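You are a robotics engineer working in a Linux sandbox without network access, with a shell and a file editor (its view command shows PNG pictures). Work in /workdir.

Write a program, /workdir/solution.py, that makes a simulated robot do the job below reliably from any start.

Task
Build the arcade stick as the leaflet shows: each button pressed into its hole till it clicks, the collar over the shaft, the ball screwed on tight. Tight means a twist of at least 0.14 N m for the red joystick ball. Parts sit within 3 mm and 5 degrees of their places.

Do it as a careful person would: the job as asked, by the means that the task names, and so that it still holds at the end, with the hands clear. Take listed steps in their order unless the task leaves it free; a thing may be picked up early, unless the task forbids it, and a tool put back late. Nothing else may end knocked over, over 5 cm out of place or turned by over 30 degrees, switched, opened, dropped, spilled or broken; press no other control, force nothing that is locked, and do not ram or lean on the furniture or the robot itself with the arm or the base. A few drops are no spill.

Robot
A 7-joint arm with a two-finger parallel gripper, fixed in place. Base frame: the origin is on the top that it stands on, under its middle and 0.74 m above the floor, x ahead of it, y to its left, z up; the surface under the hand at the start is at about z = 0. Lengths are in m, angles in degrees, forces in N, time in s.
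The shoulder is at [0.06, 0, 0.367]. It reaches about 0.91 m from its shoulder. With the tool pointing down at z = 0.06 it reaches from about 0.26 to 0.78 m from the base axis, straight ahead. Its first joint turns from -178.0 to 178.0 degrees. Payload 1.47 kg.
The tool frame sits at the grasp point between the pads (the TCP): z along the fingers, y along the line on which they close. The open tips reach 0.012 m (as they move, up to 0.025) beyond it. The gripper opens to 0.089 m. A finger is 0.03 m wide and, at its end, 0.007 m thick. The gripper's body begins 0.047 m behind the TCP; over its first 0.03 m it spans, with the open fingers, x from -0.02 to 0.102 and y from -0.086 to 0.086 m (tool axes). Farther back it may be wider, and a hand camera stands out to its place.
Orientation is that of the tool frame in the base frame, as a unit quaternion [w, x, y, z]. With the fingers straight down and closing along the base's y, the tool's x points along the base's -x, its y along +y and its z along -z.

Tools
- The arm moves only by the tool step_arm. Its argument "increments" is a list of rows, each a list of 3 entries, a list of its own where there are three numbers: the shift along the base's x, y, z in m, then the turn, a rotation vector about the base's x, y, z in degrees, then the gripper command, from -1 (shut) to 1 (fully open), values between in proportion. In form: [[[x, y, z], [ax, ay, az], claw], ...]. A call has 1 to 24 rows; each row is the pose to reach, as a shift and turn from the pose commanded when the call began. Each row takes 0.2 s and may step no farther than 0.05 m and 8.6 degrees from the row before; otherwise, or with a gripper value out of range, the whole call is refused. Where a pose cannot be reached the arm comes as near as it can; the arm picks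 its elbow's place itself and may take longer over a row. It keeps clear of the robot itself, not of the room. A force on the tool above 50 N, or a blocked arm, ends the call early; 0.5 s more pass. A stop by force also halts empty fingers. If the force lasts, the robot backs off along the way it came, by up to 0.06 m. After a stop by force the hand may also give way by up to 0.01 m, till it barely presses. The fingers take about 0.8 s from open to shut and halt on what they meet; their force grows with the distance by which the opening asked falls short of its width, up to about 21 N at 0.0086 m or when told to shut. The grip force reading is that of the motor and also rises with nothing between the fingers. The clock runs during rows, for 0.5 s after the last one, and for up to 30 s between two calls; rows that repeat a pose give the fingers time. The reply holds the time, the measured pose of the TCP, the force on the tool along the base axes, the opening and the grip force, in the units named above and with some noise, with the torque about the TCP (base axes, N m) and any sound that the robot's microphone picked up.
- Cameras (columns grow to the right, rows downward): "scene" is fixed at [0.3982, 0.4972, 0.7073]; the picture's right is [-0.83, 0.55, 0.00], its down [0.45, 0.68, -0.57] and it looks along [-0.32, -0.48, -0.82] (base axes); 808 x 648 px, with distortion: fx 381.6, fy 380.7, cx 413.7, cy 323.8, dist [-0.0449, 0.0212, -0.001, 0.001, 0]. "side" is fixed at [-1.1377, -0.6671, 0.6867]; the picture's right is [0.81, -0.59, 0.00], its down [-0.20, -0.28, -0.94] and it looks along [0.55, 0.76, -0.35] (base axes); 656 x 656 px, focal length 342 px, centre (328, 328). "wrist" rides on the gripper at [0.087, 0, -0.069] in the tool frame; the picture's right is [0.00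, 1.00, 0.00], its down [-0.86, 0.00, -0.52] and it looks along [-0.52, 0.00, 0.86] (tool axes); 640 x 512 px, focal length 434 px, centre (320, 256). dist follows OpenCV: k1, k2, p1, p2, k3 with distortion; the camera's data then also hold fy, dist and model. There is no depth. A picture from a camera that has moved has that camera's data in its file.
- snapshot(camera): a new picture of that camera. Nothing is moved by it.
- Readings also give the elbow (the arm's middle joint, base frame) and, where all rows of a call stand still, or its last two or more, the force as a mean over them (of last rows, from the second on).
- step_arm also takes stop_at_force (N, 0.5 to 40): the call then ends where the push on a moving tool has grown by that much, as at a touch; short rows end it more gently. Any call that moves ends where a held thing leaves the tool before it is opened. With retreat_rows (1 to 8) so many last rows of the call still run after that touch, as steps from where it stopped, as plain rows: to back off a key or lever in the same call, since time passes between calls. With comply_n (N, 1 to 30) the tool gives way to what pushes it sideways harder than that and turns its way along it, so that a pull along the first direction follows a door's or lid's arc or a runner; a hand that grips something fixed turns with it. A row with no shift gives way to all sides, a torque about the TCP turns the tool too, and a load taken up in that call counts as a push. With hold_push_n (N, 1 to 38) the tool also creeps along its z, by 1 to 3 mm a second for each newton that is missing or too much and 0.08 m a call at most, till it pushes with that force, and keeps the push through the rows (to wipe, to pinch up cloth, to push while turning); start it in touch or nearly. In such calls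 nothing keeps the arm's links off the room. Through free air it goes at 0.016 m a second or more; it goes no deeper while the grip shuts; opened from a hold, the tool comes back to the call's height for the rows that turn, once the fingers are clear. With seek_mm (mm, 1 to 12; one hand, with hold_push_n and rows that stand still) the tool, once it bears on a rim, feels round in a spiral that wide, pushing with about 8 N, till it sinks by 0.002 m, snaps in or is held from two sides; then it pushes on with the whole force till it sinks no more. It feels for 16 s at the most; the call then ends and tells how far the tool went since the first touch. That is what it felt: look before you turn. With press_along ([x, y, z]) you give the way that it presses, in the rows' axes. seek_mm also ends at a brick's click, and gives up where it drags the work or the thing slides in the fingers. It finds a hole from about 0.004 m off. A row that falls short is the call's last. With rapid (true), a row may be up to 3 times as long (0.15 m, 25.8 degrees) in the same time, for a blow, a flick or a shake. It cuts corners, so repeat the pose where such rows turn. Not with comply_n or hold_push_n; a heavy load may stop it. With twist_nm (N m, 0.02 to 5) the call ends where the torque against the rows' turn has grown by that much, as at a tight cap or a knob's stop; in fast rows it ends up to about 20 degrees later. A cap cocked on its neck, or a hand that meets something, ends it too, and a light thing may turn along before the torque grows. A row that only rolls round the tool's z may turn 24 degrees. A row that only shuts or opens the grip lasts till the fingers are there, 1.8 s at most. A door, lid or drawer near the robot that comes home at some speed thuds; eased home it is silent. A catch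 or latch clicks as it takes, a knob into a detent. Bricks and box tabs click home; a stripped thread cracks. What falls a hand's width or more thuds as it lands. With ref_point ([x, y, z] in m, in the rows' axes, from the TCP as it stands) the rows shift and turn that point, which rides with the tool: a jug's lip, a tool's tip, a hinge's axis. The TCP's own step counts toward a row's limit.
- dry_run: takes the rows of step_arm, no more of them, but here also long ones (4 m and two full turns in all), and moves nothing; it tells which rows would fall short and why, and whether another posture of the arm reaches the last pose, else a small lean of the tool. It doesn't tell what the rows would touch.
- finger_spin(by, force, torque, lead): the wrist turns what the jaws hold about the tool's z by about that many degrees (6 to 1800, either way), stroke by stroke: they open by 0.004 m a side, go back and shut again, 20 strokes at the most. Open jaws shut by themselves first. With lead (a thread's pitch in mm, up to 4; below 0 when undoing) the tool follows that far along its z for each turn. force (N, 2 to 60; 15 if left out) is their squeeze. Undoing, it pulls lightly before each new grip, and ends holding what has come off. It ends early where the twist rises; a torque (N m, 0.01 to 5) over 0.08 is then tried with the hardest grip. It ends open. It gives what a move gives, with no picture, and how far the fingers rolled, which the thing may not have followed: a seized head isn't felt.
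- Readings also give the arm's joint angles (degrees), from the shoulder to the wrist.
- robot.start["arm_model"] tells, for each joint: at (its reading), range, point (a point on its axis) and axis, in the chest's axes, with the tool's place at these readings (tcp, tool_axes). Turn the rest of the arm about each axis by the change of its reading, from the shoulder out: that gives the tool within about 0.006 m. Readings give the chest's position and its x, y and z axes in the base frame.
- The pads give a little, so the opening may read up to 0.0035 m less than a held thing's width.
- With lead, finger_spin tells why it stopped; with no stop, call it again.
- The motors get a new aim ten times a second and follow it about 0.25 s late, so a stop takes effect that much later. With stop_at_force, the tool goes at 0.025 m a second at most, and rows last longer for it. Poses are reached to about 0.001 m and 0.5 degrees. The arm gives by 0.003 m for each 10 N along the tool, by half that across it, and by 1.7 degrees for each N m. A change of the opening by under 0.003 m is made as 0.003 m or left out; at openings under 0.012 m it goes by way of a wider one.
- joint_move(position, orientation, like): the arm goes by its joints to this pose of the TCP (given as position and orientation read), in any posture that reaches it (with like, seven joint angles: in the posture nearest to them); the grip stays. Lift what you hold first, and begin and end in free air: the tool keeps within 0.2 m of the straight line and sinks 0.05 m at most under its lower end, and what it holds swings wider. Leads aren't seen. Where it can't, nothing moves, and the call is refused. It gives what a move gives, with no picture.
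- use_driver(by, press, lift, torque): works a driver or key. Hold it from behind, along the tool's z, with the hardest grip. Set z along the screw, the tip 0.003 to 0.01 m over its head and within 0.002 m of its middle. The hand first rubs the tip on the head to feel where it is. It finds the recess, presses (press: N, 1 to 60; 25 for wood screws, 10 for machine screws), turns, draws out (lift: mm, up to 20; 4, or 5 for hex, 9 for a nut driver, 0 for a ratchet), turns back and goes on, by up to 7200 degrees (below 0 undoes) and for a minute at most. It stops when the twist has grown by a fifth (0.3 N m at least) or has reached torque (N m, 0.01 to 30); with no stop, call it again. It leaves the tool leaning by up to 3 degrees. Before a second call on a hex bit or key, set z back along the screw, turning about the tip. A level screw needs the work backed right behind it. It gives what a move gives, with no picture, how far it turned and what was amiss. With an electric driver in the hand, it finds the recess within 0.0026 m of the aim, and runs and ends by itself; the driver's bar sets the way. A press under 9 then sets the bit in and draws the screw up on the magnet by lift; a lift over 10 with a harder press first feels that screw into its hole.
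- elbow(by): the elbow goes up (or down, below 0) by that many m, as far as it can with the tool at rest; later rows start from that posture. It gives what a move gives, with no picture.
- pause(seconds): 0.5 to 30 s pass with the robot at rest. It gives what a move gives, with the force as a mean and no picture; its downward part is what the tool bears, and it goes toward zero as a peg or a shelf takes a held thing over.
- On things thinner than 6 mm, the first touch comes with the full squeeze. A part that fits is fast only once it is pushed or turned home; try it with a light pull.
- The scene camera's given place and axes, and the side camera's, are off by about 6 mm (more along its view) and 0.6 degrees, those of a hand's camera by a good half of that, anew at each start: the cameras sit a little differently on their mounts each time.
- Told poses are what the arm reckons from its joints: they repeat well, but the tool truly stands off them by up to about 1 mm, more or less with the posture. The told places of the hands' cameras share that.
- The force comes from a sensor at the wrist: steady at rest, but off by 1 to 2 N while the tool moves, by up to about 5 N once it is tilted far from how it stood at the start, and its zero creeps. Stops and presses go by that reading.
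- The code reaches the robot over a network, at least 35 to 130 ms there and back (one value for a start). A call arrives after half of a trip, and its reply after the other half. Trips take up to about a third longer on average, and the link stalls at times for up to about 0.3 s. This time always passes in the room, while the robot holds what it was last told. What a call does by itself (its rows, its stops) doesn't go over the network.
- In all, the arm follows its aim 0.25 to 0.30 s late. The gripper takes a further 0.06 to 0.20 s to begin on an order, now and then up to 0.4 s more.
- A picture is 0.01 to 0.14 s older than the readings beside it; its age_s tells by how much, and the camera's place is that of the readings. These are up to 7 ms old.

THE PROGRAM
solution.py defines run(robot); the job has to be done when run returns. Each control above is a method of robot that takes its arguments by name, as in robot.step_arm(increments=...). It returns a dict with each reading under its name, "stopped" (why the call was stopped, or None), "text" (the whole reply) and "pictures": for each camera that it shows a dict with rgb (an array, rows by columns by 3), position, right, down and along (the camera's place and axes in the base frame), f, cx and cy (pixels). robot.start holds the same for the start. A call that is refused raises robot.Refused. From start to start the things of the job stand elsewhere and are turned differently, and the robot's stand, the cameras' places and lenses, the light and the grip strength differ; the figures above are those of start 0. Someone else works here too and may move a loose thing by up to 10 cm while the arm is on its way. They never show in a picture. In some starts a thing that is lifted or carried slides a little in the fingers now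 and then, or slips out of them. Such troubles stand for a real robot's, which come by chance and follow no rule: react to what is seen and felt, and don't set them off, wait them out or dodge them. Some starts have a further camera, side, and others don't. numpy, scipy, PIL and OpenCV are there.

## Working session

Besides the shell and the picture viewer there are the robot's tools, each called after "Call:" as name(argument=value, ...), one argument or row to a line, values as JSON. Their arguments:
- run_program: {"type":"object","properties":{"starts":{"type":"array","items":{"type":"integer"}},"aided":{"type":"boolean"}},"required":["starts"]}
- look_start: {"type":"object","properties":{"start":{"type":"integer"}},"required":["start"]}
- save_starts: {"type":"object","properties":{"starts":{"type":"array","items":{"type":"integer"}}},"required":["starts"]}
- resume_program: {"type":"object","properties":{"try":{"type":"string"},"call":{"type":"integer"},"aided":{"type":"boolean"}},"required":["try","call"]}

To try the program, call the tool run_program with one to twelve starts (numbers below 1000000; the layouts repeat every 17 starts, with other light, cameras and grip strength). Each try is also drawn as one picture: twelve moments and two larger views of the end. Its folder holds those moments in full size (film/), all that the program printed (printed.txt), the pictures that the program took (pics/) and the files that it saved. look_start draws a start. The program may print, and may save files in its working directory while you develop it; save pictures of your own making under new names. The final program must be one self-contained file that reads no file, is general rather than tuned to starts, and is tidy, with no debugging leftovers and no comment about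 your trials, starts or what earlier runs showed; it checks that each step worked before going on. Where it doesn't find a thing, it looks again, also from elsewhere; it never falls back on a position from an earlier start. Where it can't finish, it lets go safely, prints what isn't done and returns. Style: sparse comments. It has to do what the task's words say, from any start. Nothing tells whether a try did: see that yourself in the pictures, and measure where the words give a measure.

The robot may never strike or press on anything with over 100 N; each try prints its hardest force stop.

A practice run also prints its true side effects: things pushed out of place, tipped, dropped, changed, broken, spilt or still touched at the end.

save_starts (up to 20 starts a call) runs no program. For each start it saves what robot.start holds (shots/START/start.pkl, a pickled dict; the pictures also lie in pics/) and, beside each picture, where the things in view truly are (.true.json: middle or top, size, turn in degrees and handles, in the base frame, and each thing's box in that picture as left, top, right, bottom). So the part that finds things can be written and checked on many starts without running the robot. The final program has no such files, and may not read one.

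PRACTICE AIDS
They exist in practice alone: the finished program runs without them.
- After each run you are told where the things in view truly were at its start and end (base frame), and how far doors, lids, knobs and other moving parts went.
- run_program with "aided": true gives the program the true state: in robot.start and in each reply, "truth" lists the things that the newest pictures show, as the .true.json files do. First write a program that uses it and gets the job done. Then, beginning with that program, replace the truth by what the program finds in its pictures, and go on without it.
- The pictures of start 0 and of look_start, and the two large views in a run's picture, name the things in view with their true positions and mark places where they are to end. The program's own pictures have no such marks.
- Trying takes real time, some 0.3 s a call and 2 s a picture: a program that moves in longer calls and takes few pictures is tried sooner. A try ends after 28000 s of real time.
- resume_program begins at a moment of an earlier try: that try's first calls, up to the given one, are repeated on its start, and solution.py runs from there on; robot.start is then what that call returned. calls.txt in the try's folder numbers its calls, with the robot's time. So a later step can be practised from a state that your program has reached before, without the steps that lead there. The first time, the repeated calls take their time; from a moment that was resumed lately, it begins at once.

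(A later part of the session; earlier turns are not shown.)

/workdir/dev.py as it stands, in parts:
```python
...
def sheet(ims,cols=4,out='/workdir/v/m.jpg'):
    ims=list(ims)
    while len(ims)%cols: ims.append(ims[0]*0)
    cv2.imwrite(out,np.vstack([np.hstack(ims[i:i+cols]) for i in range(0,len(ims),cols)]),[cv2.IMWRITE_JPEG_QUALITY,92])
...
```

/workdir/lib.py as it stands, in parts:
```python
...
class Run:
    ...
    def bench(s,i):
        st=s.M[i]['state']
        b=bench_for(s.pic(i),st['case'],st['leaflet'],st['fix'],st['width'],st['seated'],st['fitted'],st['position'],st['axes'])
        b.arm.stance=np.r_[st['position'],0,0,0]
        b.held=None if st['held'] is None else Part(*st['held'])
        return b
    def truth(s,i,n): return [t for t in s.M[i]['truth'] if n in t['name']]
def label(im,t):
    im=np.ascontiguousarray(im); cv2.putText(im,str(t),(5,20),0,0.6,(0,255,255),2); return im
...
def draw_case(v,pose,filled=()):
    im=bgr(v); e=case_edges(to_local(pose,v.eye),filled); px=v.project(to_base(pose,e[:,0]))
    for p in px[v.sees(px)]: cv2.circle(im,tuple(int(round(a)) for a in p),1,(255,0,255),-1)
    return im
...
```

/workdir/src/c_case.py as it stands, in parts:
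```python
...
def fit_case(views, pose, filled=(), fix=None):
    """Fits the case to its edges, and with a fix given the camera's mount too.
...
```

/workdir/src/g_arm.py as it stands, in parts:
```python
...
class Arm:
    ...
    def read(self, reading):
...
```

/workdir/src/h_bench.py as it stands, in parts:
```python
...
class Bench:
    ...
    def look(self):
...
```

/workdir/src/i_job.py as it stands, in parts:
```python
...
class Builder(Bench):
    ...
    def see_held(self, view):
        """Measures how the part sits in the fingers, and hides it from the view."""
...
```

```bash
cd /workdir; cat src/i_job.py src/z_trace.py; cat lib.py; cat tr.sh; cat show.py
```

```text
# Height on the part at which it is held, how far beyond the TCP, and the width there.
GRIPS = {kind: (0.0235, 0.016, 2 * shape.radius) for kind, shape in SHAPES.items()}
GRIPS.update(collar=(0.0125, 0.0205, 0.018), ball=(0.016, 0.017, 0.035))
SEAT = PANEL - FLANGE
BALL_SEAT = 0.076
TWIST_NEEDED, TWIST = 0.14, 0.2
TRIES = 6


class Builder(Bench):
    def pick(self, kind, goal):
        """Takes a part in a way that also suits setting it down with its foot at goal."""
        arm = self.arm
        height, depth, width = GRIPS[kind]
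        opening = width + 0.016
        part = min(self.find(kind), key=lambda part: radius_of(part.foot))
        point, others = part.foot + height * UP, [other for other in self.parts if other is not part]
        tilt = (np.clip(radius_of(point) - 0.69, 0, 0.1) / 0.24 - 0.14 * (min(radius_of(point), radius_of(goal)) < 0.17), 0)
        onward = self.options(goal + height * UP, [0, 0, depth], width, tilt)
        options = []
        for cost, posture, stance in self.options(point, [0, 0, depth], opening, tilt, others):
            then = [later + (0.04 * abs(end[3] - stance[3]) if way is posture else 3) for later, way, end in onward]
            options.append((cost + min(then, default=0), posture, stance))
        arm.opening = opening
        stance = self.approach(options, 0.12)

        def aim(view):
            seen = fit_part(view, part, (0.004, 0.002, 1e-4))
            if seen.share < 0.4:
                self.parts = others
                self.scan(view)
                raise Setback(f"the {kind} part isn't where it was")
            level = min((0.0, TRAY, PANEL), key=lambda z: abs(z - seen.foot[2]))
            if abs(level - seen.foot[2]) < 0.0025:
                seen = fit_part(view, seen._replace(foot=np.r_[seen.foot[:2], level]), (0.004, 1e-5, 1e-4), 0.003)
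            return seen, stance_for(seen.foot + height * UP, [0, 0, depth], stance[3], tilt)

        part, stance = aim(self.look())
        self.move([[at_height(stance, part.foot[2] + 0.04 + TIP)]])
        if not arm.follow([[stance]], 0.01, stop_at_force=6):
            raise Setback("the fingers met something")
        part, stance = aim(self.look())
        foot = (part.foot - arm.position) @ arm.axes
        if np.linalg.norm(stance[:3] - arm.position) > 0.001:
            self.move([[stance]])
            foot = (part.foot - stance[:3]) @ arm.axes
        arm.grip(0.0)
        self.parts = others
        if abs(arm.width - width + 0.0005) > 0.003:
            arm.grip(opening)
            raise Setback(f"the {kind} part isn't properly in the fingers")
        self.held, self.taken_from = Part(kind, foot * [1, 0, 1], UP @ arm.axes, 1.0), part.foot
        if not arm.shift(0.015 * UP, 0.005):
            raise Setback(f"the {kind} part didn't come up")

    def holding(self):
        return self.held is not None and self.arm.width > 0.6 * GRIPS[self.held.kind][2]

    def see_held(self, view):
        """Measures how the part sits in the fingers, and hides it from the view."""
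        arm, shape = self.arm, SHAPES[self.held.kind]
        if not self.holding():
            raise Setback(f"the {self.held.kind} part has slipped out")
        was = self.held._replace(foot=arm.position + arm.axes @ self.held.foot, axis=arm.axes @ self.held.axis)
        tilts = bool(shape.rings)
        part = fit_part(view, was, (0.001, 0.0005, 0.01 if tilts else 1e-4), 0.002, True)
        for shift, angle in product((0, 0.004, 0.008), (0, -0.2, 0.2) if tilts else (0,)):
            if part.share > 0.85:
                break
            axis = turn(angle * arm.axes[:, 1]) @ was.axis
            guess = was._replace(foot=middle(was) - shift * UP - shape.middle * axis, axis=axis)
            slid = fit_part(view, guess, (0.004, 0.004, 0.2 if tilts else 1e-4), 0.004, True)
            part = slid if slid.share > part.share + 0.1 else part
        if part.share < 0.45:
            raise Setback(f"the {part.kind} part isn't in the fingers as it was")
        self.held = part._replace(foot=(part.foot - arm.position) @ arm.axes, axis=part.axis @ arm.axes)
        view.hide(part.foot + 1.05 * surface(shape) @ turn(lean(part.axis)).T)

    def upright(self):
        """The tilt of the tool that stands the held part upright."""
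        tilt = lean(FLIP @ self.held.axis)
        return tilt[1], -tilt[0]

    def hover(self, place, level, spare=0.0):
        """Brings the held part's foot just above a place on the case, by what the camera sees of both."""
        arm = self.arm
        options = self.options(self.on_case(place, level), self.held.foot, arm.width, self.upright())
        options = [option for option in options if np.degrees(option[2][3] - spare) >= option[1].swings[0] - 1]
        swing = self.approach(options, SHAFT_TOP + 0.012 + self.held.foot[2])[3]
        for _ in range(5):
            view, expected = self.look(), self.on_case(place, level)
            self.see_held(view)
            if not self.find_case(view):
                self.survey()
                raise Setback("the case was out of sight")
            if np.linalg.norm(self.on_case(place, level) - expected) > 0.01:
                raise Setback("the case has moved")
            goal = stance_for(self.on_case(place, level + 0.004), self.held.foot, swing, self.upright())
            close = np.linalg.norm(goal[:3] - arm.position) < 0.0015
            if not close or np.linalg.norm((goal[:3] - arm.position)[:2]) > 0.0003:
                self.move([[at_height(goal, max(goal[2], arm.position[2]))], [goal]][bool(close):])
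            if close:
                return
        raise Setback("the part can't be lined up")

    def foot(self):
        return self.arm.position + self.arm.axes @ self.held.foot

    def lower_onto(self, level, depth, enough):
        """Lowers the held part into a hole or over the shaft, feeling round for it if it bears on the rim."""
        arm = self.arm
        arm.shift((level - depth - self.foot()[2]) * UP, 0.003, stop_at_force=5)
        if self.foot()[2] > level - enough and self.holding():
            arm.read(self.robot.step_arm(increments=[arm.row(np.zeros(3))] * 2, hold_push_n=6, seek_mm=3,
                                         press_along=[0, 0, -1]))
        if self.foot()[2] > level - enough:
            raise Setback(f"the {self.held.kind} part doesn't go in")

    def let_go(self):
        self.arm.grip(max(self.arm.width, GRIPS[self.held.kind][2]) + 0.009)
        self.held = None

    def seen_at(self, view, kind, place, levels):
        """The part that stands at a place on the case with its foot near one of the levels, if there is one."""
        self.find_case(view)
        parts = [fit_part(view, Part(kind, self.on_case(place, z), UP, 0.0), (0.0005, 0.003, 1e-4), 0.003) for z in levels]
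        part = max(parts, key=lambda part: part.share)
        if part.share > 0.4 and np.linalg.norm(part.foot - self.on_case(place, part.foot[2])) < 0.0025:
            return part

    def press(self, place, top):
        """Presses a button that lies in its hole with the shut fingertips, till it clicks."""
        arm = self.arm
        point, tilt = self.on_case(place, top + 0.006), (-0.14 * (radius_of(self.on_case(place, 0)) < 0.17), 0)
        if np.linalg.norm(point - arm.position) > 0.04:
            self.approach(self.options(point, [0, 0, TIP], 0.0, tilt), 0.12)
        self.move([[stance_for(point, [0, 0, TIP], arm.swing, tilt)]])
        arm.grip(0.0)
        arm.heard = ""
        arm.shift((SEAT + BUTTON - 0.007 - point[2]) * UP, 0.0015, stop_at_force=32)
        proud = (arm.position + TIP * arm.axes[:, 2])[2] - SEAT - BUTTON
        arm.shift(0.018 * UP, 0.006)
        if "snap" not in arm.heard and "click" not in arm.heard and proud > 0.0008:
            raise Setback("the button didn't click")

    def fit_button(self, index, again):
        colour, place, _ = HOLES[index]
        levels = SEAT + np.array([0.002, 0.009, 0.016])
        button = again and self.seen_at(self.view_of(self.on_case(place, PANEL), 0.14), colour, place, levels)
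        if not button:
            if self.held is None:
                self.pick(colour, self.on_case(place, PANEL))
            self.hover(place, PANEL)
            self.lower_onto(PANEL, 0.005, 0.0025)
            self.let_go()
            button = self.seen_at(self.look(), colour, place, levels)
        if not button:
            raise Setback("the button isn't in its hole")
        self.press(place, button.foot[2] + BUTTON)
        self.seated.append(index)

    def fit_collar(self, again):
        collar = again and self.seen_at(self.view_of(self.on_case(SHAFT, PANEL), 0.14), "collar", SHAFT, [PANEL])
        if not collar:
            if self.held is None:
                self.pick("collar", self.on_case(SHAFT, SHAFT_TOP))
            self.hover(SHAFT, SHAFT_TOP)
            self.lower_onto(SHAFT_TOP, SHAFT_TOP - PANEL - 0.002, 0.012)
            self.let_go()
            collar = self.seen_at(self.look(), "collar", SHAFT, [PANEL])
        if not collar or collar.foot[2] > PANEL + 0.0025:
            raise Setback("the collar isn't down on the panel")
        self.fitted.append("collar")

    def start_thread(self):
        """Sets the held ball on the shaft and turns it till a light pull shows that the thread has taken."""
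        arm = self.arm
        self.hover(SHAFT, SHAFT_TOP + 0.001, np.pi / 2)
        arm.shift(-0.009 * UP, 0.001, stop_at_force=3)
        foot, tilt = self.foot(), arm.stance[4:]
        self.move([[stance_for(foot - 0.0002 * angle * UP, self.held.foot, arm.swing - angle, tilt)
                    for angle in np.linspace(0, np.pi / 2, 13)]])
        if arm.shift(0.005 * UP, 0.0005, stop_at_force=3 + max(arm.force[2], 0)) or not self.holding():
            raise Setback("the thread didn't take")
        self.let_go()

    def twist(self):
        """Turns the ball a little further and returns the twist that it bears."""
        arm = self.arm
        arm.grip(0.0)
        rest = arm.torque[2]
        rows = [arm.row(np.zeros(3), -np.radians(0.5 * k) * UP) for k in range(1, 25)]
        arm.read(self.robot.step_arm(increments=rows, twist_nm=TWIST_NEEDED + 0.02))
        twist = arm.torque[2] - rest
        arm.grip(0.05)
        return twist

    def tighten(self, ball):
        arm = self.arm
        height, depth, width = GRIPS["ball"]
        point = self.on_case(SHAFT, ball.foot[2] + height)
        arm.opening = width + 0.016
        options = self.options(point, [0, 0, depth], arm.opening)
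        stance = self.approach(options, 0.15)
        self.move([[stance]])
        for _ in range(5):
            arm.read(self.robot.finger_spin(by=1080, force=20, torque=TWIST, lead=1.15))
            if arm.stopped:
                break
        arm.opening = arm.width
        twist = self.twist()
        ball = self.seen_at(self.look(), "ball", SHAFT, [BALL_SEAT])
        print(f"twist on the ball: {twist:.2f} N m")
        if twist < TWIST_NEEDED or not ball or ball.foot[2] > BALL_SEAT + 0.0025:
            raise Setback("the ball isn't tight")

    def fit_ball(self, again):
        levels = [BALL_SEAT + 0.002, SHAFT_TOP]
        ball = again and self.seen_at(self.view_of(self.on_case(SHAFT, 0.1), 0.17), "ball", SHAFT, levels)
        if not ball:
            if "ball" in self.fitted:
                self.fitted.remove("ball")
            if self.held is None:
                self.pick("ball", self.on_case(SHAFT, SHAFT_TOP))
            self.start_thread()
            self.fitted.append("ball")
            ball = self.seen_at(self.look(), "ball", SHAFT, levels)
        if not ball:
            raise Setback("the ball isn't on the shaft")
        self.tighten(ball)

    def recover(self):
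        arm = self.arm
        if self.held is not None and not self.holding():
            self.hints.append((9, SHAPES[self.held.kind].colour, at_height(arm.position, 0.022)))
            self.held = None
        arm.shift(0.02 * UP)

    def steps(self):
        for colour in dict.fromkeys(hole[0] for hole in HOLES):
            holes = [i for i, hole in enumerate(HOLES) if hole[0] == colour]
            for i in sorted(holes, key=lambda i: radius_of(self.on_case(HOLES[i][1], 0))):
                yield f"{colour} button", partial(self.fit_button, i)
        yield "collar", self.fit_collar
        yield "ball", self.fit_ball

    def carry_out(self, name, step):
        for attempt in range(TRIES):
            try:
                step(attempt > 0 and self.held is None)
                return True
            except Setback as setback:
                print(f"{name}: {setback}")
                self.recover()
        return False


def run(robot):
    builder = Builder(robot)
    if not builder.carry_out("survey", lambda again: builder.survey()):
        print("not done: the whole job")
        return
    for name, step in builder.steps():
        if not builder.carry_out(name, step):
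            print("not done:", name)
            return
    builder.arm.follow([[in_reach(at_height(builder.arm.stance, 0.2), builder.arm.posture)]])
    print("done")


# ---- development trace ----
import pickle as _pickle, time as _time, traceback as _tb
_out = open('trace.txt', 'w', buffering=1)
_meta = []
np.set_printoptions(precision=1, suppress=True, linewidth=250)
def _log(*a): print(*a, file=_out)
_KNOWN = ('time','position','orientation','ft_force','wrist_torque','grip_width','finger_force','joint angles','elbow','chest position','chest axes','mean force','joints allow','stops so far','stopped')
class _Robot:
    def __init__(s, r): s._r = r; s.start = r.start; s.Refused = r.Refused; s.n = 0; s.truth = None
    def __getattr__(s, name):
        f = getattr(s._r, name)
        def call(**kw):
            s.n += 1
            try: r = f(**kw)
            except s._r.Refused as e:
                _log(s.n, name, 'REFUSED', e); raise
            opts = {k: v for k, v in kw.items() if k not in ('increments', 'position', 'orientation', 'like')}
            if name == 'snapshot':
                pic = r['pictures'][kw['camera']]; b = _state.get('b')
                _meta.append(dict(n=s.n, cam=kw['camera'], pic={k: v for k, v in pic.items() if k != 'rgb'}, truth=r.get('truth'), sum=int(pic['rgb'].sum()),
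                    state=None if b is None else dict(fix=b.fix, case=b.case, leaflet=b.leaflet, held=None if b.held is None else tuple(b.held), seated=list(b.seated), fitted=list(b.fitted), position=b.arm.position, axes=b.arm.axes, width=b.arm.width)))
                s.truth = r.get('truth'); _log(s.n, 'snap', kw['camera'], '#%d' % (len(_meta) - 1))
            elif name == 'dry_run':
                if 'every' not in r['text']: _log(s.n, 'dry', r['text'][:200])
            else:
                extra = [l for l in r['text'].split('\n') if not l.startswith(_KNOWN)]
                _log(s.n, name[:5], len(kw.get('increments', [])), opts or '', 't=%.1f' % r['time'], np.array(r['position']) * 1000, 'F', np.array(r['ft_force']), 'Tz', r['wrist_torque'][2], 'w=%.1f' % (r['grip_width'] * 1000), 'J', [int(j) for j in r['joint angles']], (r['stopped'] or '')[:90], extra or '')
            return r
        return call
_state = {}
def _wrap(name, show):
    f = globals()[name]
    def g(*a, **k):
        r = f(*a, **k); s = show(r, a)
        if s is not None: _log('     ', name, s)
        return r
    globals()[name] = g
_wrap('fit_case', lambda r, a: (len(a[0]), r[0][:2] * 1000, round(np.degrees(r[0][2]), 2), None if r[1] is None else r[1] * 1000, round(r[2], 2)))
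_wrap('search_case', lambda r, a: (r[0][:2] * 1000, round(np.degrees(r[0][2])), round(r[1], 2)))
_wrap('search_leaflet', lambda r, a: (r[0][:2] * 1000, round(np.degrees(r[0][2])), round(r[1], 2)))
_wrap('fit_part', lambda r, a: f'{r.kind} {r.foot * 1000} {np.degrees(lean(r.axis))[:2]} {r.share:.2f} {a[2]}' if r.share > 0.35 else None)
def _method(cls, name):
    f = getattr(cls, name)
    def g(self, *a, **k):
        _state['b'] = self
        _log('>>', name, *[x for x in a if isinstance(x, (str, int, float, tuple))])
        try: r = f(self, *a, **k)
        except Setback as e:
            _log('!!', name, e); raise
        if name == 'approach': _log('      stance', r[:3] * 1000, np.degrees(r[3:]), 'r=%.3f' % radius_of(r), 'best cost %.2f' % min(o[0] for o in a[0]), 'room %.3f' % self.room(self.hand(r, self.arm.opening)).min())
        if name == 'see_held': _log('      held', self.held.foot * 1000, np.degrees(self.upright()))
        return r
    setattr(Builder, name, g)
for _n in ('survey', 'approach', 'pick', 'hover', 'see_held', 'lower_onto', 'press', 'recover', 'find', 'scan', 'stand_up', 'tighten', 'start_thread', 'set_down', 'seen_at', 'twist'):
    if hasattr(Builder, _n): _method(Builder, _n)
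_run = run
def run(robot):
    t = _time.time(); c = _time.process_time()
    try: _run(_Robot(robot))
    except Exception:
        _log(_tb.format_exc()); print(_tb.format_exc()[-700:])
    _pickle.dump(_meta, open('meta.pkl', 'wb'))
    print('real %.0f s, cpu %.0f s' % (_time.time() - t, _time.process_time() - c))
exec(open('/workdir/dev.py').read())
class Run:
    def __init__(s,name):
        s.dir='/workdir/runs/'+name; s.M=pickle.load(open(s.dir+'/meta.pkl','rb'))
        s.files=[f for f in sorted(glob.glob(s.dir+'/pics/*.png'),key=lambda f:int(f.split('/')[-1].split('_')[0])) if not f.split('/')[-1].startswith('000')]
        if len(s.files)!=len(s.M):
            sums={int(cv2.imread(f).sum()):f for f in s.files}; s.files=[sums.get(m['sum']) for m in s.M]
    def pic(s,i): return dict(s.M[i]['pic'],rgb=cv2.imread(s.files[i])[:,:,::-1])
    def bench(s,i):
        st=s.M[i]['state']
        b=bench_for(s.pic(i),st['case'],st['leaflet'],st['fix'],st['width'],st['seated'],st['fitted'],st['position'],st['axes'])
        b.arm.stance=np.r_[st['position'],0,0,0]
        b.held=None if st['held'] is None else Part(*st['held'])
        return b
    def truth(s,i,n): return [t for t in s.M[i]['truth'] if n in t['name']]
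def label(im,t):
    im=np.ascontiguousarray(im); cv2.putText(im,str(t),(5,20),0,0.6,(0,255,255),2); return im
def bgr(v,g=0.8): return (255*(v.rgb/255)**g).astype(np.uint8)[:,:,::-1].copy()
def draw_case(v,pose,filled=()):
    im=bgr(v); e=case_edges(to_local(pose,v.eye),filled); px=v.project(to_base(pose,e[:,0]))
    for p in px[v.sees(px)]: cv2.circle(im,tuple(int(round(a)) for a in p),1,(255,0,255),-1)
    return im
def show(items,cols=3,scale=1.0):
    R={}; ims=[]
    for n,i in items:
        R.setdefault(n,Run(n)); ims.append(label(cv2.resize(cv2.imread(R[n].files[i]),(int(640*scale),int(512*scale)),interpolation=cv2.INTER_AREA),f'{n[-7:]} #{i}'))
    sheet(ims,cols)
#!/bin/bash
# tr.sh run from-pattern [n] [occurrence]
f=runs/$1/trace.txt; l=$(grep -n -- "$2" $f | sed -n "${4:-1}p" | cut -d: -f1)
tail -n +$l $f | head -${3:-40} | sed 's/np.float64//g; s/array//g' | cut -c1-${W:-220}
exec(open('/workdir/lib.py').read())
items=[(a.split(':')[0],int(i)) for a in sys.argv[3:] for i in a.split(':')[1].split(',')]
show(items,int(sys.argv[1]),float(sys.argv[2]))
```

```bash
cd /workdir; cat dev.py; ls runs; nproc; free -g; cat runs/010_start2/trace.txt | head -120 | cut -c1-220
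```

```text
import glob,pickle,json,time,sys
for f in sorted(glob.glob('/workdir/src/[a-y]_*.py')): exec(compile(open(f).read(),f,'exec'))
np.set_printoptions(precision=2,suppress=True,linewidth=170)
def draw(v,part,size=80,k=4,text="",whole=False):
    shape=SHAPES[part.kind]; axes=turn(lean(part.axis))
    size=int(0.027*v.scale(middle(part))); k=480/(2*size)
    u0=v.project(middle(part))-size
    im=cv2.warpAffine((255*(v.rgb/255)**0.6).astype(np.uint8)[:,:,::-1].copy(),np.array([[k,0,-k*u0[0]],[0,k,-k*u0[1]]],float),(480,480),flags=cv2.INTER_CUBIC)
    pts,n,m=part_edges(v,shape,part.foot,axes,whole)
    px=v.project(part.foot+pts@axes.T); ok=v.sees(px)
    for p,o in zip((px-u0)*k,ok): cv2.circle(im,tuple(int(round(a)) for a in p),2,(255,0,255) if o else (0,255,255),-1)
    cv2.putText(im,text,(4,16),0,0.55,(0,255,255),2)
    return im
def sheet(ims,cols=4,out='/workdir/v/m.jpg'):
    ims=list(ims)
    while len(ims)%cols: ims.append(ims[0]*0)
    cv2.imwrite(out,np.vstack([np.hstack(ims[i:i+cols]) for i in range(0,len(ims),cols)]),[cv2.IMWRITE_JPEG_QUALITY,92])
def truth_of(k):
    T={}
    for f in sorted(glob.glob(f'/workdir/shots/{k}/pics/*.true.json')):
        for t in json.load(open(f))['things']: T[(t['name'],tuple(t['centre']))]=t
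    return list(T.values())
def named(T,n): return [t for t in T if n in t['name']]
def leaf_truth(T):
    t=named(T,'leaflet')[0]; y=np.radians(t['yaw']); return np.r_[to_base([*t['centre'][:2],y],[0,-0.0965,0])[:2],y]
class _Pic:
    def __init__(s,pic): s.pic=pic
    def snapshot(s,camera): return {'pictures':{camera:s.pic}}
def bench_for(pic,case,leaflet,fix,width=0.089,seated=(),fitted=(),position=None,axes=None):
    import types
    b=Builder.__new__(Builder); v=View(pic)
    R=v.told_axes@np.array([[0,-0.856,-0.517],[1,0,0],[0,-0.517,0.856]]).T if axes is None else axes
    b.robot=_Pic(pic); b.arm=types.SimpleNamespace(width=width,axes=R,position=v.told-R@[0.087,0,-0.069] if position is None else position)
    b.fix=fix; b.case=case; b.leaflet=leaflet; b.seated=list(seated); b.fitted=list(fitted); b.parts=[]; b.hints=[]; b.tidy=[]; b.held=None
    return b
002_start9
003_start9
004_start2
005_start9
006_start2
007_start9
008_start2
008_start9
010_start0
010_start11
010_start2
010_start5
010_start8
010_start9
2
               total        used        free      shared  buff/cache   available
Mem:               3           0           3           0           0           3
Swap:              0           0           0
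>> survey
1 step_ 3  t=1.2 [388.4 -31.3 329.9] F [-0.1 -0.4  0.4] Tz 0.0 w=88.8 J [94, 66, -123, 137, 49, 92, 128]  
2 snap scene #0
      search_case (array([259.,  11.]), 257, 1.05)
3 joint 0  t=5.1 [399.9  18.7 330.4] F [-0.3  0.1 -0.1] Tz 0.0 w=88.8 J [2, -25, 0, 140, 0, 64, 89]  
>> approach 0.31
5 step_ 4  t=6.7 [316.6  14.3 309.1] F [0.1 0.1 0.2] Tz 0.0 w=88.8 J [2, -44, 0, 156, 0, 67, 89]  
      stance [317.6  14.2 310. ] [-90.   0.   0.] r=0.258 best cost 0.37 room 0.106
6 snap wrist #1
7 joint 0  t=11.3 [317.3  15.3 308.8] F [0.  0.  0.5] Tz 0.0 w=88.8 J [4, -43, -1, 156, 0, 67, -89]  
8 snap wrist #2
      fit_case (1, array([265.4,   3.5]), np.float64(256.67), None, 0.87)
      fit_case (1, array([266.7,   3.9]), np.float64(256.61), None, 0.9)
9 snap scene #3
      search_leaflet (array([446. , -21.7]), 273, 0.72)
>> approach 0.17
11 step_ 6  t=18.8 [305.2 101.4 170.5] F [ 0.3 -0.2  0.3] Tz 0.0 w=88.8 J [15, -23, 9, 168, 5, 34, -79]  
      stance [304.9 101.9 170. ] [75.  0.  0.] r=0.265 best cost 0.00 room 0.093
12 snap wrist #4
>> approach 0.17
14 step_ 7  t=21.2 [315.7 -67.9 170. ] F [-0.4 -0.2  0.1] Tz 0.0 w=88.8 J [-12, -23, -2, 169, -1, 33, -74]  
      stance [316.6 -66.9 170. ] [75.  0.  0.] r=0.265 best cost 0.01 room 0.106
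15 snap wrist #5
      fit_case (4, array([265.8,   3.4]), np.float64(256.74), array([-0.6,  1.6, -0.4,  3.6,  0.6, -2.2]), 0.81)
>> pick white
>> find white
>> approach 0.19
17 step_ 9  t=27.2 [374.4 238.4 189.5] F [-0.5  0.2  0.1] Tz 0.0 w=88.8 J [16, -1, 20, 143, 0, 37, -60]  
      stance [373.8 237.4 190. ] [60.  0.  0.] r=0.394 best cost 0.04 room 0.088
18 snap wrist #6
>> scan
      fit_part collar [374.5 252.2   5.7] [-0. -0.] 1.00 (0.006, 0.003, 0.0001)
      fit_part red [264.3 253.7   4.9] [ 0. -0.] 1.00 (0.006, 0.003, 0.0001)
      fit_part ball [261.9 252.1   4.6] [0. 0.] 0.65 (0.006, 0.003, 0.0001)
      fit_part ball [375.8 324.    4.1] [0. 0.] 0.75 (0.006, 0.003, 0.0001)
      fit_part blue [319.6 253.    5.4] [0. 0.] 1.00 (0.006, 0.003, 0.0001)
>> approach 0.19
20 step_ 15  t=32.4 [ 319.2 -287.3  190.1] F [-0.4  0.1  0.1] Tz 0.0 w=88.8 J [-30, -2, -17, 144, -1, 37, -59]  
      stance [ 319.8 -286.6  190. ] [60.  0.  0.] r=0.387 best cost 0.04 room 0.142
21 snap wrist #7
>> scan
      fit_part white [ 321.2 -280.6    5.8] [ 0. -0.] 1.00 (0.006, 0.003, 0.0001)
      fit_part yellow [ 373.  -274.6    5.1] [-0. -0.] 1.00 (0.006, 0.003, 0.0001)
      fit_part green [ 265.6 -280.8    5. ] [ 0. -0.] 1.00 (0.006, 0.003, 0.0001)
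      fit_part green [ 265.9 -208.7    5.5] [-0.  0.] 1.00 (0.006, 0.003, 0.0001)
>> approach 0.12
22 step_ 16  t=37.4 [329.6 -13.6 230. ] F [-0.2 -0.3  0. ] Tz 0.0 w=44.0 J [-24, -35, 22, 163, 16, 51, 77]  
23 joint 0  t=41.5 [330.  -13.7 230. ] F [-0.5  0.1  0.3] Tz 0.0 w=44.0 J [-96, 9, 99, 135, 167, -46, -75]  
25 step_ 15  t=45.2 [ 320.8 -280.3  119.5] F [-0.2  0.1  0.4] Tz 0.0 w=44.0 J [-73, 34, 35, 115, 149, -40, 0]  
      stance [ 321.2 -280.6   45.3] [-150.    0.    0.] r=0.383 best cost 0.17 room 0.099
26 snap wrist #8
      fit_part white [ 320.4 -280.3    5.9] [ 0. -0.] 1.00 (0.004, 0.002, 0.0001)
      fit_part white [ 320.8 -280.4    5. ] [-0. -0.] 0.97 (0.004, 1e-05, 0.0001)
27 step_ 3  t=46.8 [ 320.1 -280.9   69.8] F [-0.4 -0.3  0.4] Tz 0.0 w=44.0 J [-68, 39, 31, 115, 144, -34, 3]  
28 step_ 4 {'stop_at_force': 6} t=48.6 [ 320.5 -280.7   44.5] F [-0.2 -0.3  0.3] Tz 0.01 w=44.0 J [-66, 42, 28, 114, 141, -31, 5]  
29 snap wrist #9
      fit_part white [ 320.9 -280.1    5.1] [-0. -0.] 0.68 (0.004, 0.002, 0.0001)
      fit_part white [ 321.  -280.1    5. ] [-0. -0.] 0.68 (0.004, 1e-05, 0.0001)
30 step_ 1  t=50.7 [ 320.4 -280.7   44.7] F [0.  0.2 0.7] Tz 0.01 w=27.6 J [-66, 42, 28, 114, 142, -31, 6]  
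31 step_ 4  t=52.1 [ 320.7 -280.5   59.5] F [-0.3 -0.1  0.1] Tz -0.01 w=27.6 J [-67, 41, 29, 115, 143, -33, 5]  
>> hover (0.1, 0.056) 0.049
>> approach 0.1337258227859083
33 step_ 12  t=55.4 [ 297.9 -106.2  133.8] F [-0.2  0.4  0.6] Tz -0.01 w=27.6 J [-68, 15, 52, 142, 156, -30, -2]  
      stance [ 297.7 -106.6   88.7] [-150.    -0.     0.1] r=0.261 best cost 0.09 room 0.056
34 snap wrist #10
>> see_held
      fit_part white [ 298.4 -105.    94.4] [ 0.8 -0.3] 1.00 (0.001, 0.0005, 0.01)
      held [ 0.4  0.5 39.7] [0.1 0.7]
      fit_case (1, array([265.3,   3.5]), np.float64(256.78), None, 0.96)
35 step_ 5  t=57.4 [ 296.4 -107.6   92. ] F [0.  0.1 0.4] Tz 0.0 w=27.6 J [-54, 20, 40, 144, 142, -24, 13]  
36 snap wrist #11
>> see_held
      fit_part white [ 296.4 -107.1   52.3] [-0.3  0.3] 0.97 (0.001, 0.0005, 0.01)
      held [ 0.4  0.6 39.9] [-0.   0.7]
      fit_case (1, array([265.1,   3.8]), np.float64(256.76), None, 0.95)
37 step_ 2  t=58.7 [ 296.5 -106.9   92.9] F [-0.3  0.1 -0.1] Tz 0.0 w=27.6 J [-55, 20, 41, 144, 143, -24, 12]  
>> lower_onto 0.049 0.005 0.0025
38 step_ 5 {'stop_at_force': 5} t=60.4 [ 296.8 -106.9   84.3] F [-0.5 -0.1  0.4] Tz 0.0 w=27.6 J [-52, 21, 38, 144, 141, -22, 15]  
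39 step_ 1  t=61.4 [ 296.7 -106.9   84.3] F [-0.5  0.1  0.5] Tz 0.01 w=37.2 J [-52, 21, 38, 144, 141, -22, 15]  
40 snap wrist #12
>> seen_at white (0.1, 0.056)
      fit_case (1, array([265.1,   3.8]), np.float64(256.84), None, 0.81)
      fit_part white [ 296.7 -106.3   28.4] [-0. -0.] 0.97 (0.0005, 0.003, 0.0001)
>> press (0.1, 0.056) 0.05944537635546886
41 step_ 2  t=63.0 [ 296.9 -107.3   90.2] F [-0.4  0.3  0.2] Tz 0.0 w=37.2 J [-55, 21, 41, 143, 143, -24, 12]  
42 step_ 1  t=64.2 [ 297.  -107.3   90.1] F [-0.3  0.3  0.2] Tz 0.0 w=0.0 J [-55, 21, 41, 143, 143, -24, 12]  
43 step_ 11 {'stop_at_force': 32} t=67.0 [ 297.  -107.5   81.9] F [-1.7  1.4 20.7] Tz 0.0 w=0.0 J [-52, 22, 38, 144, 141, -22, 14]  ['heard: snap']
44 step_ 4  t=68.4 [ 296.8 -107.7   93.2] F [-0.2  0.   0.4] Tz 0.0 w=0.0 J [-57, 21, 42, 143, 144, -24, 11]  
>> pick yellow
>> find yellow
>> approach 0.12
46 step_ 8  t=70.9 [ 371.9 -274.8  120.1] F [-0.4  0.1  0.4] Tz 0.01 w=44.4 J [-68, 40, 38, 107, 144, -44, 0]  
      stance [ 373.  -274.6   44.6] [-150.    0.    0.] r=0.416 best cost 0.26 room 0.068
47 snap wrist #13
      fit_part yellow [ 372.9 -274.2    5.3] [0. 0.] 1.00 (0.004, 0.002, 0.0001)
      fit_part yellow [ 373.  -274.2    5. ] [0. 0.] 1.00 (0.004, 1e-05, 0.0001)
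48 step_ 3  t=72.4 [ 372.5 -274.5   69. ] F [-0.2 -0.4  0. ] Tz 0.0 w=44.4 J [-64, 45, 34, 107, 140, -39, 4]  
49 step_ 4 {'stop_at_force': 6} t=74.2 [ 372.9 -274.    44.8] F [-0.4  0.1  0.1] Tz 0.0 w=44.4 J [-62, 48, 32, 106, 138, -37, 6]  
50 snap wrist #14
      fit_part yellow [ 372.7 -274.1    4.8] [0. 0.] 0.90 (0.004, 0.002, 0.0001)
      fit_part yellow [ 372.6 -274.1    5. ] [0. 0.] 0.90 (0.004, 1e-05, 0.0001)
51 step_ 2  t=75.5 [ 372.  -275.    44.9] F [-0.5  0.   0.3] Tz 0.0 w=44.4 J [-62, 48, 32, 106, 138, -37, 6]  
52 step_ 1  t=77.3 [ 372.  -275.1   44.9] F [-0.2 -0.2  0.4] Tz 0.0 w=27.2 J [-62, 48, 32, 106, 138, -37, 6]  
53 step_ 4  t=78.7 [ 372.  -274.9   59.4] F [-0.3  0.3  0.1] Tz 0.0 w=27.2 J [-63, 46, 33, 106, 139, -38, 5]  
>> hover (0.056, 0.056) 0.049
>> approach 0.1335
55 step_ 13  t=82.1 [306.3 -63.1 133.3] F [-0.2  0.1  0.3] Tz 0.0 w=27.2 J [-62, 15, 57, 144, 152, -30, 1]  
      stance [306.8 -63.5  88.5] [-150.    0.   -0.] r=0.255 best cost 0.11 room 0.066
56 snap wrist #15
>> see_held
      fit_part yellow [307.4 -62.2  93.4] [-0.1 -0.1] 0.96 (0.001, 0.0005, 0.01)
      held [-0.2  0.2 39.8] [0.2 0.1]
      fit_case (1, array([265.6,   3.6]), np.float64(256.77), None, 0.98)
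57 step_ 5  t=84.1 [306.5 -65.1  93.5] F [0.  0.1 0. ] Tz 0.0 w=27.2 J [-50, 21, 45, 145, 141, -24, 14]  
58 snap wrist #16
>> see_held
      fit_part yellow [307.  -63.9  53.3] [0.2 0.3] 0.97 (0.001, 0.0005, 0.01)
      held [-0.3  0.3 39.9] [0.1 0.1]
      fit_case (1, array([265.3,   3.7]), np.float64(256.8), None, 0.97)
59 step_ 2  t=85.4 [306.9 -64.6  92.6] F [-0.1  0.3  0.5] Tz 0.0 w=27.2 J [-49, 20, 45, 145, 141, -24, 14]  
```

View /workdir/start0/pics/000_scene.png

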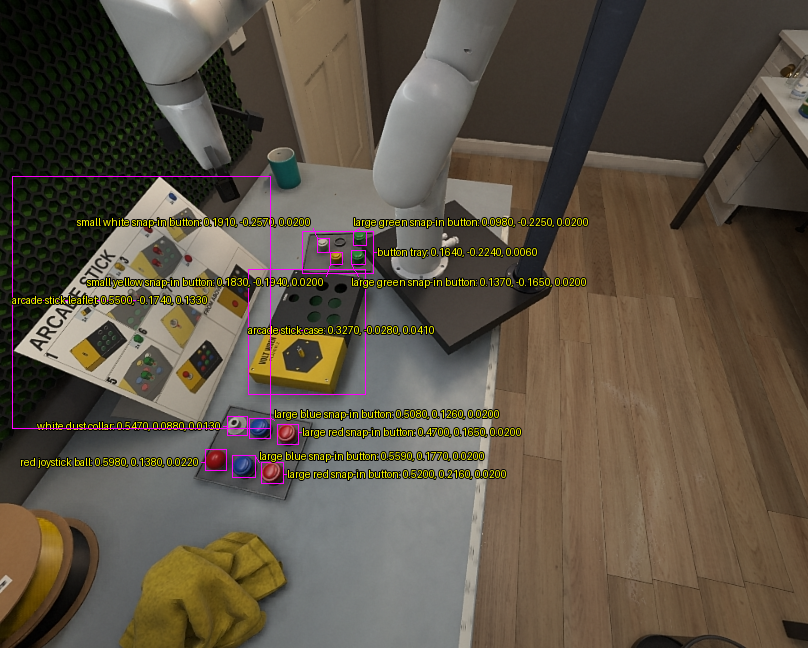

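```bash
cd /workdir; cat > t_case2.py <<'EOF'
exec(open('lib.py').read())
import itertools
runs=['010_start9','010_start2','010_start0','010_start5']
def case_truth(R,i):
    t=R.truth(i,'stick case')
    return None if not t else np.r_[t[0]['centre'][:2],np.radians(t[0]['yaw'])]
R=Run(runs[0])
print(R.M[12]['truth'][:3])
for n in runs:
    R=Run(n); print(n,len(R.M))
EOF
python3 t_case2.py; cat runs/010_start11/trace.txt | cut -c1-200 | head -40
```

```text
[{'name': 'arcade stick case', 'centre': [0.355, 0.23, 0.041], 'size': [0.28, 0.17, 0.082], 'yaw': -92.0, 'tilt': 0, 'foot_top_z': [0.0, 0.082]}, {'name': 'white dust collar', 'centre': [0.378, 0.455, 0.013], 'size': [0.038, 0.038, 0.016], 'yaw': -86.0, 'tilt': 0, 'foot_top_z': [0.005, 0.021]}, {'name': 'red joystick ball', 'centre': [0.374, 0.527, 0.022], 'size': [0.035, 0.035, 0.034], 'yaw': -86.0, 'tilt': 0, 'foot_top_z': [0.005, 0.039]}]
010_start9 72
010_start2 88
010_start0 70
010_start5 75
>> survey
1 step_ 5  t=1.7 [ 255.  -265.4  329.5] F [-0.2  0.4  0.1] Tz 0.0 w=88.9 J [-53, -27, 0, 142, 0, 64, 126]  
2 snap scene #0
      search_case (array([ 423., -315.]), 168, 0.87)
3 joint 0  t=3.6 [ 317.  -222.8  330.5] F [-0.3  0.   0.1] Tz 0.01 w=88.9 J [-40, -25, 0, 141, 0, 64, 90]  
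>> approach 0.31
5 step_ 5  t=5.2 [ 422.8 -315.3  308.8] F [-0.1  0.2  0.2] Tz 0.0 w=88.9 J [-40, 3, -1, 116, 0, 60, 89]  
      stance [ 423. -315.  310.] [-90.   0.   0.] r=0.481 best cost 0.25 room 0.228
6 snap wrist #1
7 joint 0  t=9.6 [ 422.5 -315.6  309. ] F [0.1 0.  0.1] Tz 0.0 w=88.9 J [-41, 3, 0, 116, 0, 60, -89]  
8 snap wrist #2
      fit_case (1, array([ 418.6, -317.8]), np.float64(173.23), None, 0.1)
      search_case (array([ 439., -301.]), 167, 1.19)
      fit_case (1, array([ 435.1, -301.2]), np.float64(168.22), None, 0.36)
      fit_case (1, array([ 424.8, -309.4]), np.float64(167.29), None, 0.34)
      search_case (array([ 427., -311.]), 168, 0.83)
      fit_case (1, array([ 424.8, -309.4]), np.float64(167.29), None, 0.34)
>> approach 0.31
10 step_ 5  t=12.5 [ 317.3 -222.1  310.2] F [-0.1  0.3  0. ] Tz 0.0 w=88.9 J [-40, -24, 0, 143, 0, 61, -89]  
      stance [ 316.8 -222.8  310. ] [90.  0.  0.] r=0.340 best cost 0.25 room 0.184
11 snap wrist #3
12 joint 0  t=16.8 [ 316.5 -222.8  309.5] F [-0.2  0.   0. ] Tz 0.0 w=88.9 J [-42, -24, 1, 143, 0, 60, 89]  
13 snap wrist #4
      fit_case (1, array([ 427.5, -312.3]), np.float64(167.56), None, 0.38)
      search_case (array([ 431., -311.]), 167, 0.49)
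      fit_case (1, array([ 427.5, -312.3]), np.float64(167.56), None, 0.39)
      fit_case (1, array([ 418.7, -321. ]), np.float64(170.65), None, 0.12)
      search_case (array([ 441., -303.]), 166, 0.89)
      fit_case (1, array([ 437.7, -303.9]), np.float64(168.15), None, 0.35)
>> approach 0.31
15 step_ 7  t=20.2 [400.4   1.  310. ] F [-0.1  0.1  0.1] Tz 0.0 w=88.9 J [-20, -25, 18, 143, 9, 61, 82]  
      stance [400.   0. 310.] [-90.   0.   0.] r=0.340 best cost 0.25 room 0.189
16 snap wrist #5
17 joint 0  t=24.4 [400.4   0.  310.2] F [-0.1  0.2  0. ] Tz 0.0 w=88.9 J [1, -24, -1, 143, 0, 60, -89]  
18 snap wrist #6
      fit_case (1, array([ 423., -315.]), np.float64(168.0), None, 0.0)
      search_case (array([649., 183.]), 360, 0.19)
      fit_case (1, array([653.8, 179.7]), np.float64(359.71), None, 0.25)
      fit_case (1, array([ 428.5, -322. ]), np.float64(167.33), None, 0.41)
      search_case (array([ 431., -325.]), 170, 1.06)
```

```bash
cd /workdir; cat > t_c3.py <<'EOF'
exec(open('lib.py').read())
ims=[]
for n,i in [('010_start5',31),('010_start5',32),('010_start5',33),('010_start2',11),('010_start2',12),('010_start0',11)]:
    R=Run(n); b=R.bench(i); v=b.look()
    if b.held is not None:
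        try: b.see_held(v)
        except Setback as e: print(e)
    print(n,i,fit_case([v],b.case,b.seated), b.case)
    ims.append(label(draw_case(v,b.case,b.seated),f'{n} {i}'))
sheet(ims,3)
EOF
python3 t_c3.py
```

```text
010_start5 31 (array([ 0.26, -0.15,  4.05]), None, 0.8071428571428572) [ 0.26 -0.15  4.05]
010_start5 32 (array([ 0.26, -0.15,  4.05]), None, 0.7225130890052356) [ 0.26 -0.15  4.05]
the blue part isn't in the fingers as it was
010_start5 33 (array([ 0.26, -0.14,  4.05]), None, 0.6203389830508474) [ 0.26 -0.15  4.05]
010_start2 11 (array([0.27, 0.  , 4.48]), None, 0.95) [0.27 0.   4.48]
010_start2 12 (array([0.27, 0.  , 4.48]), None, 0.8153846153846154) [0.27 0.   4.48]
010_start0 11 (array([ 0.33, -0.03,  3.97]), None, 0.7692307692307693) [ 0.33 -0.03  3.97]Traceback (most recent call last):
  File "/workdir/t_c3.py", line 10, in <module>
    sheet(ims,3)
    ~~~~~^^^^^^^
  File "<string>", line 17, in sheet
    return _nx.concatenate(arrs, 1, dtype=dtype, casting=casting)
           ~~~~~~~~~~~~~~~^^^^^^^^^^^^^^^^^^^^^^^^^^^^^^^^^^^^^^^
ValueError: all the input array dimensions except for the concatenation axis must match exactly, but along dimension 0, the array at index 0 has size 512 and the array at index 2 has size 648
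```

View /workdir/v/m.jpg

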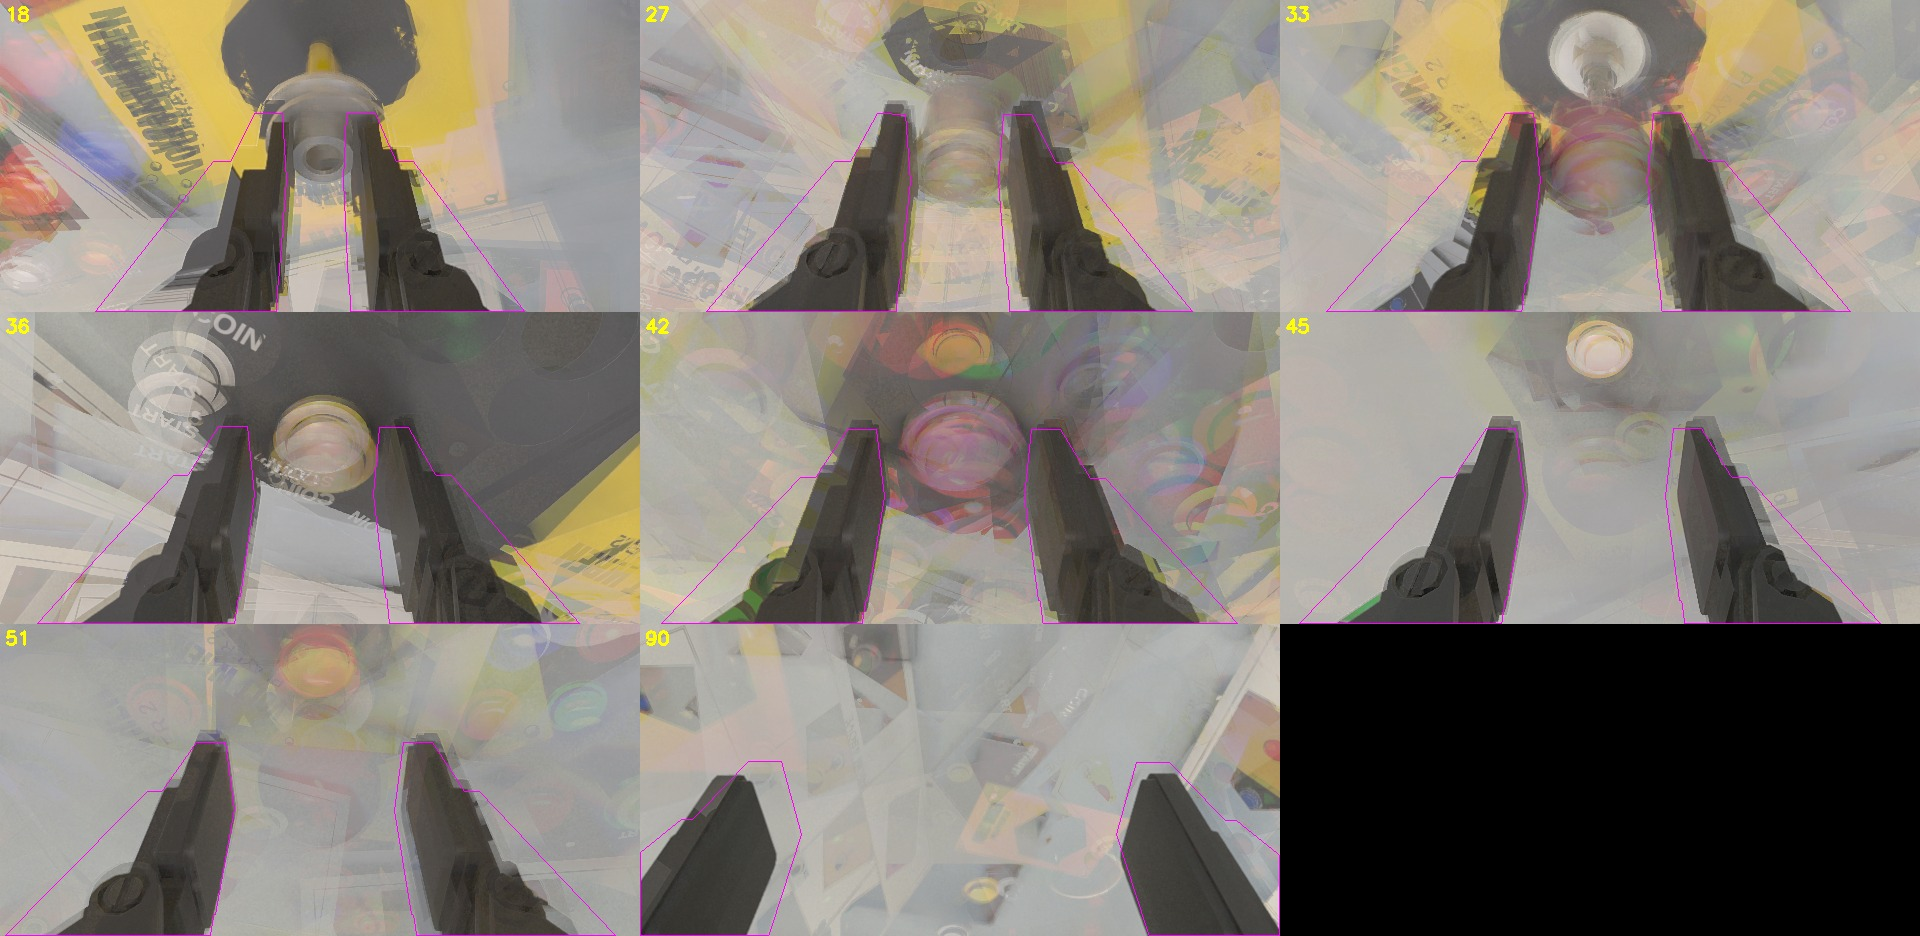

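```bash
cd /workdir; sed -i "s/('010_start5',33),/('010_start5',30),/" t_c3.py; python3 t_c3.py
```

```text
010_start5 31 (array([ 0.26, -0.15,  4.05]), None, 0.8071428571428572) [ 0.26 -0.15  4.05]
010_start5 32 (array([ 0.26, -0.15,  4.05]), None, 0.7225130890052356) [ 0.26 -0.15  4.05]
010_start5 30 (array([ 0.26, -0.15,  4.05]), None, 0.0) [ 0.26 -0.15  4.05]
010_start2 11 (array([0.27, 0.  , 4.48]), None, 0.95) [0.27 0.   4.48]
010_start2 12 (array([0.27, 0.  , 4.48]), None, 0.8153846153846154) [0.27 0.   4.48]
010_start0 11 (array([ 0.33, -0.03,  3.97]), None, 0.7692307692307693) [ 0.33 -0.03  3.97]
```

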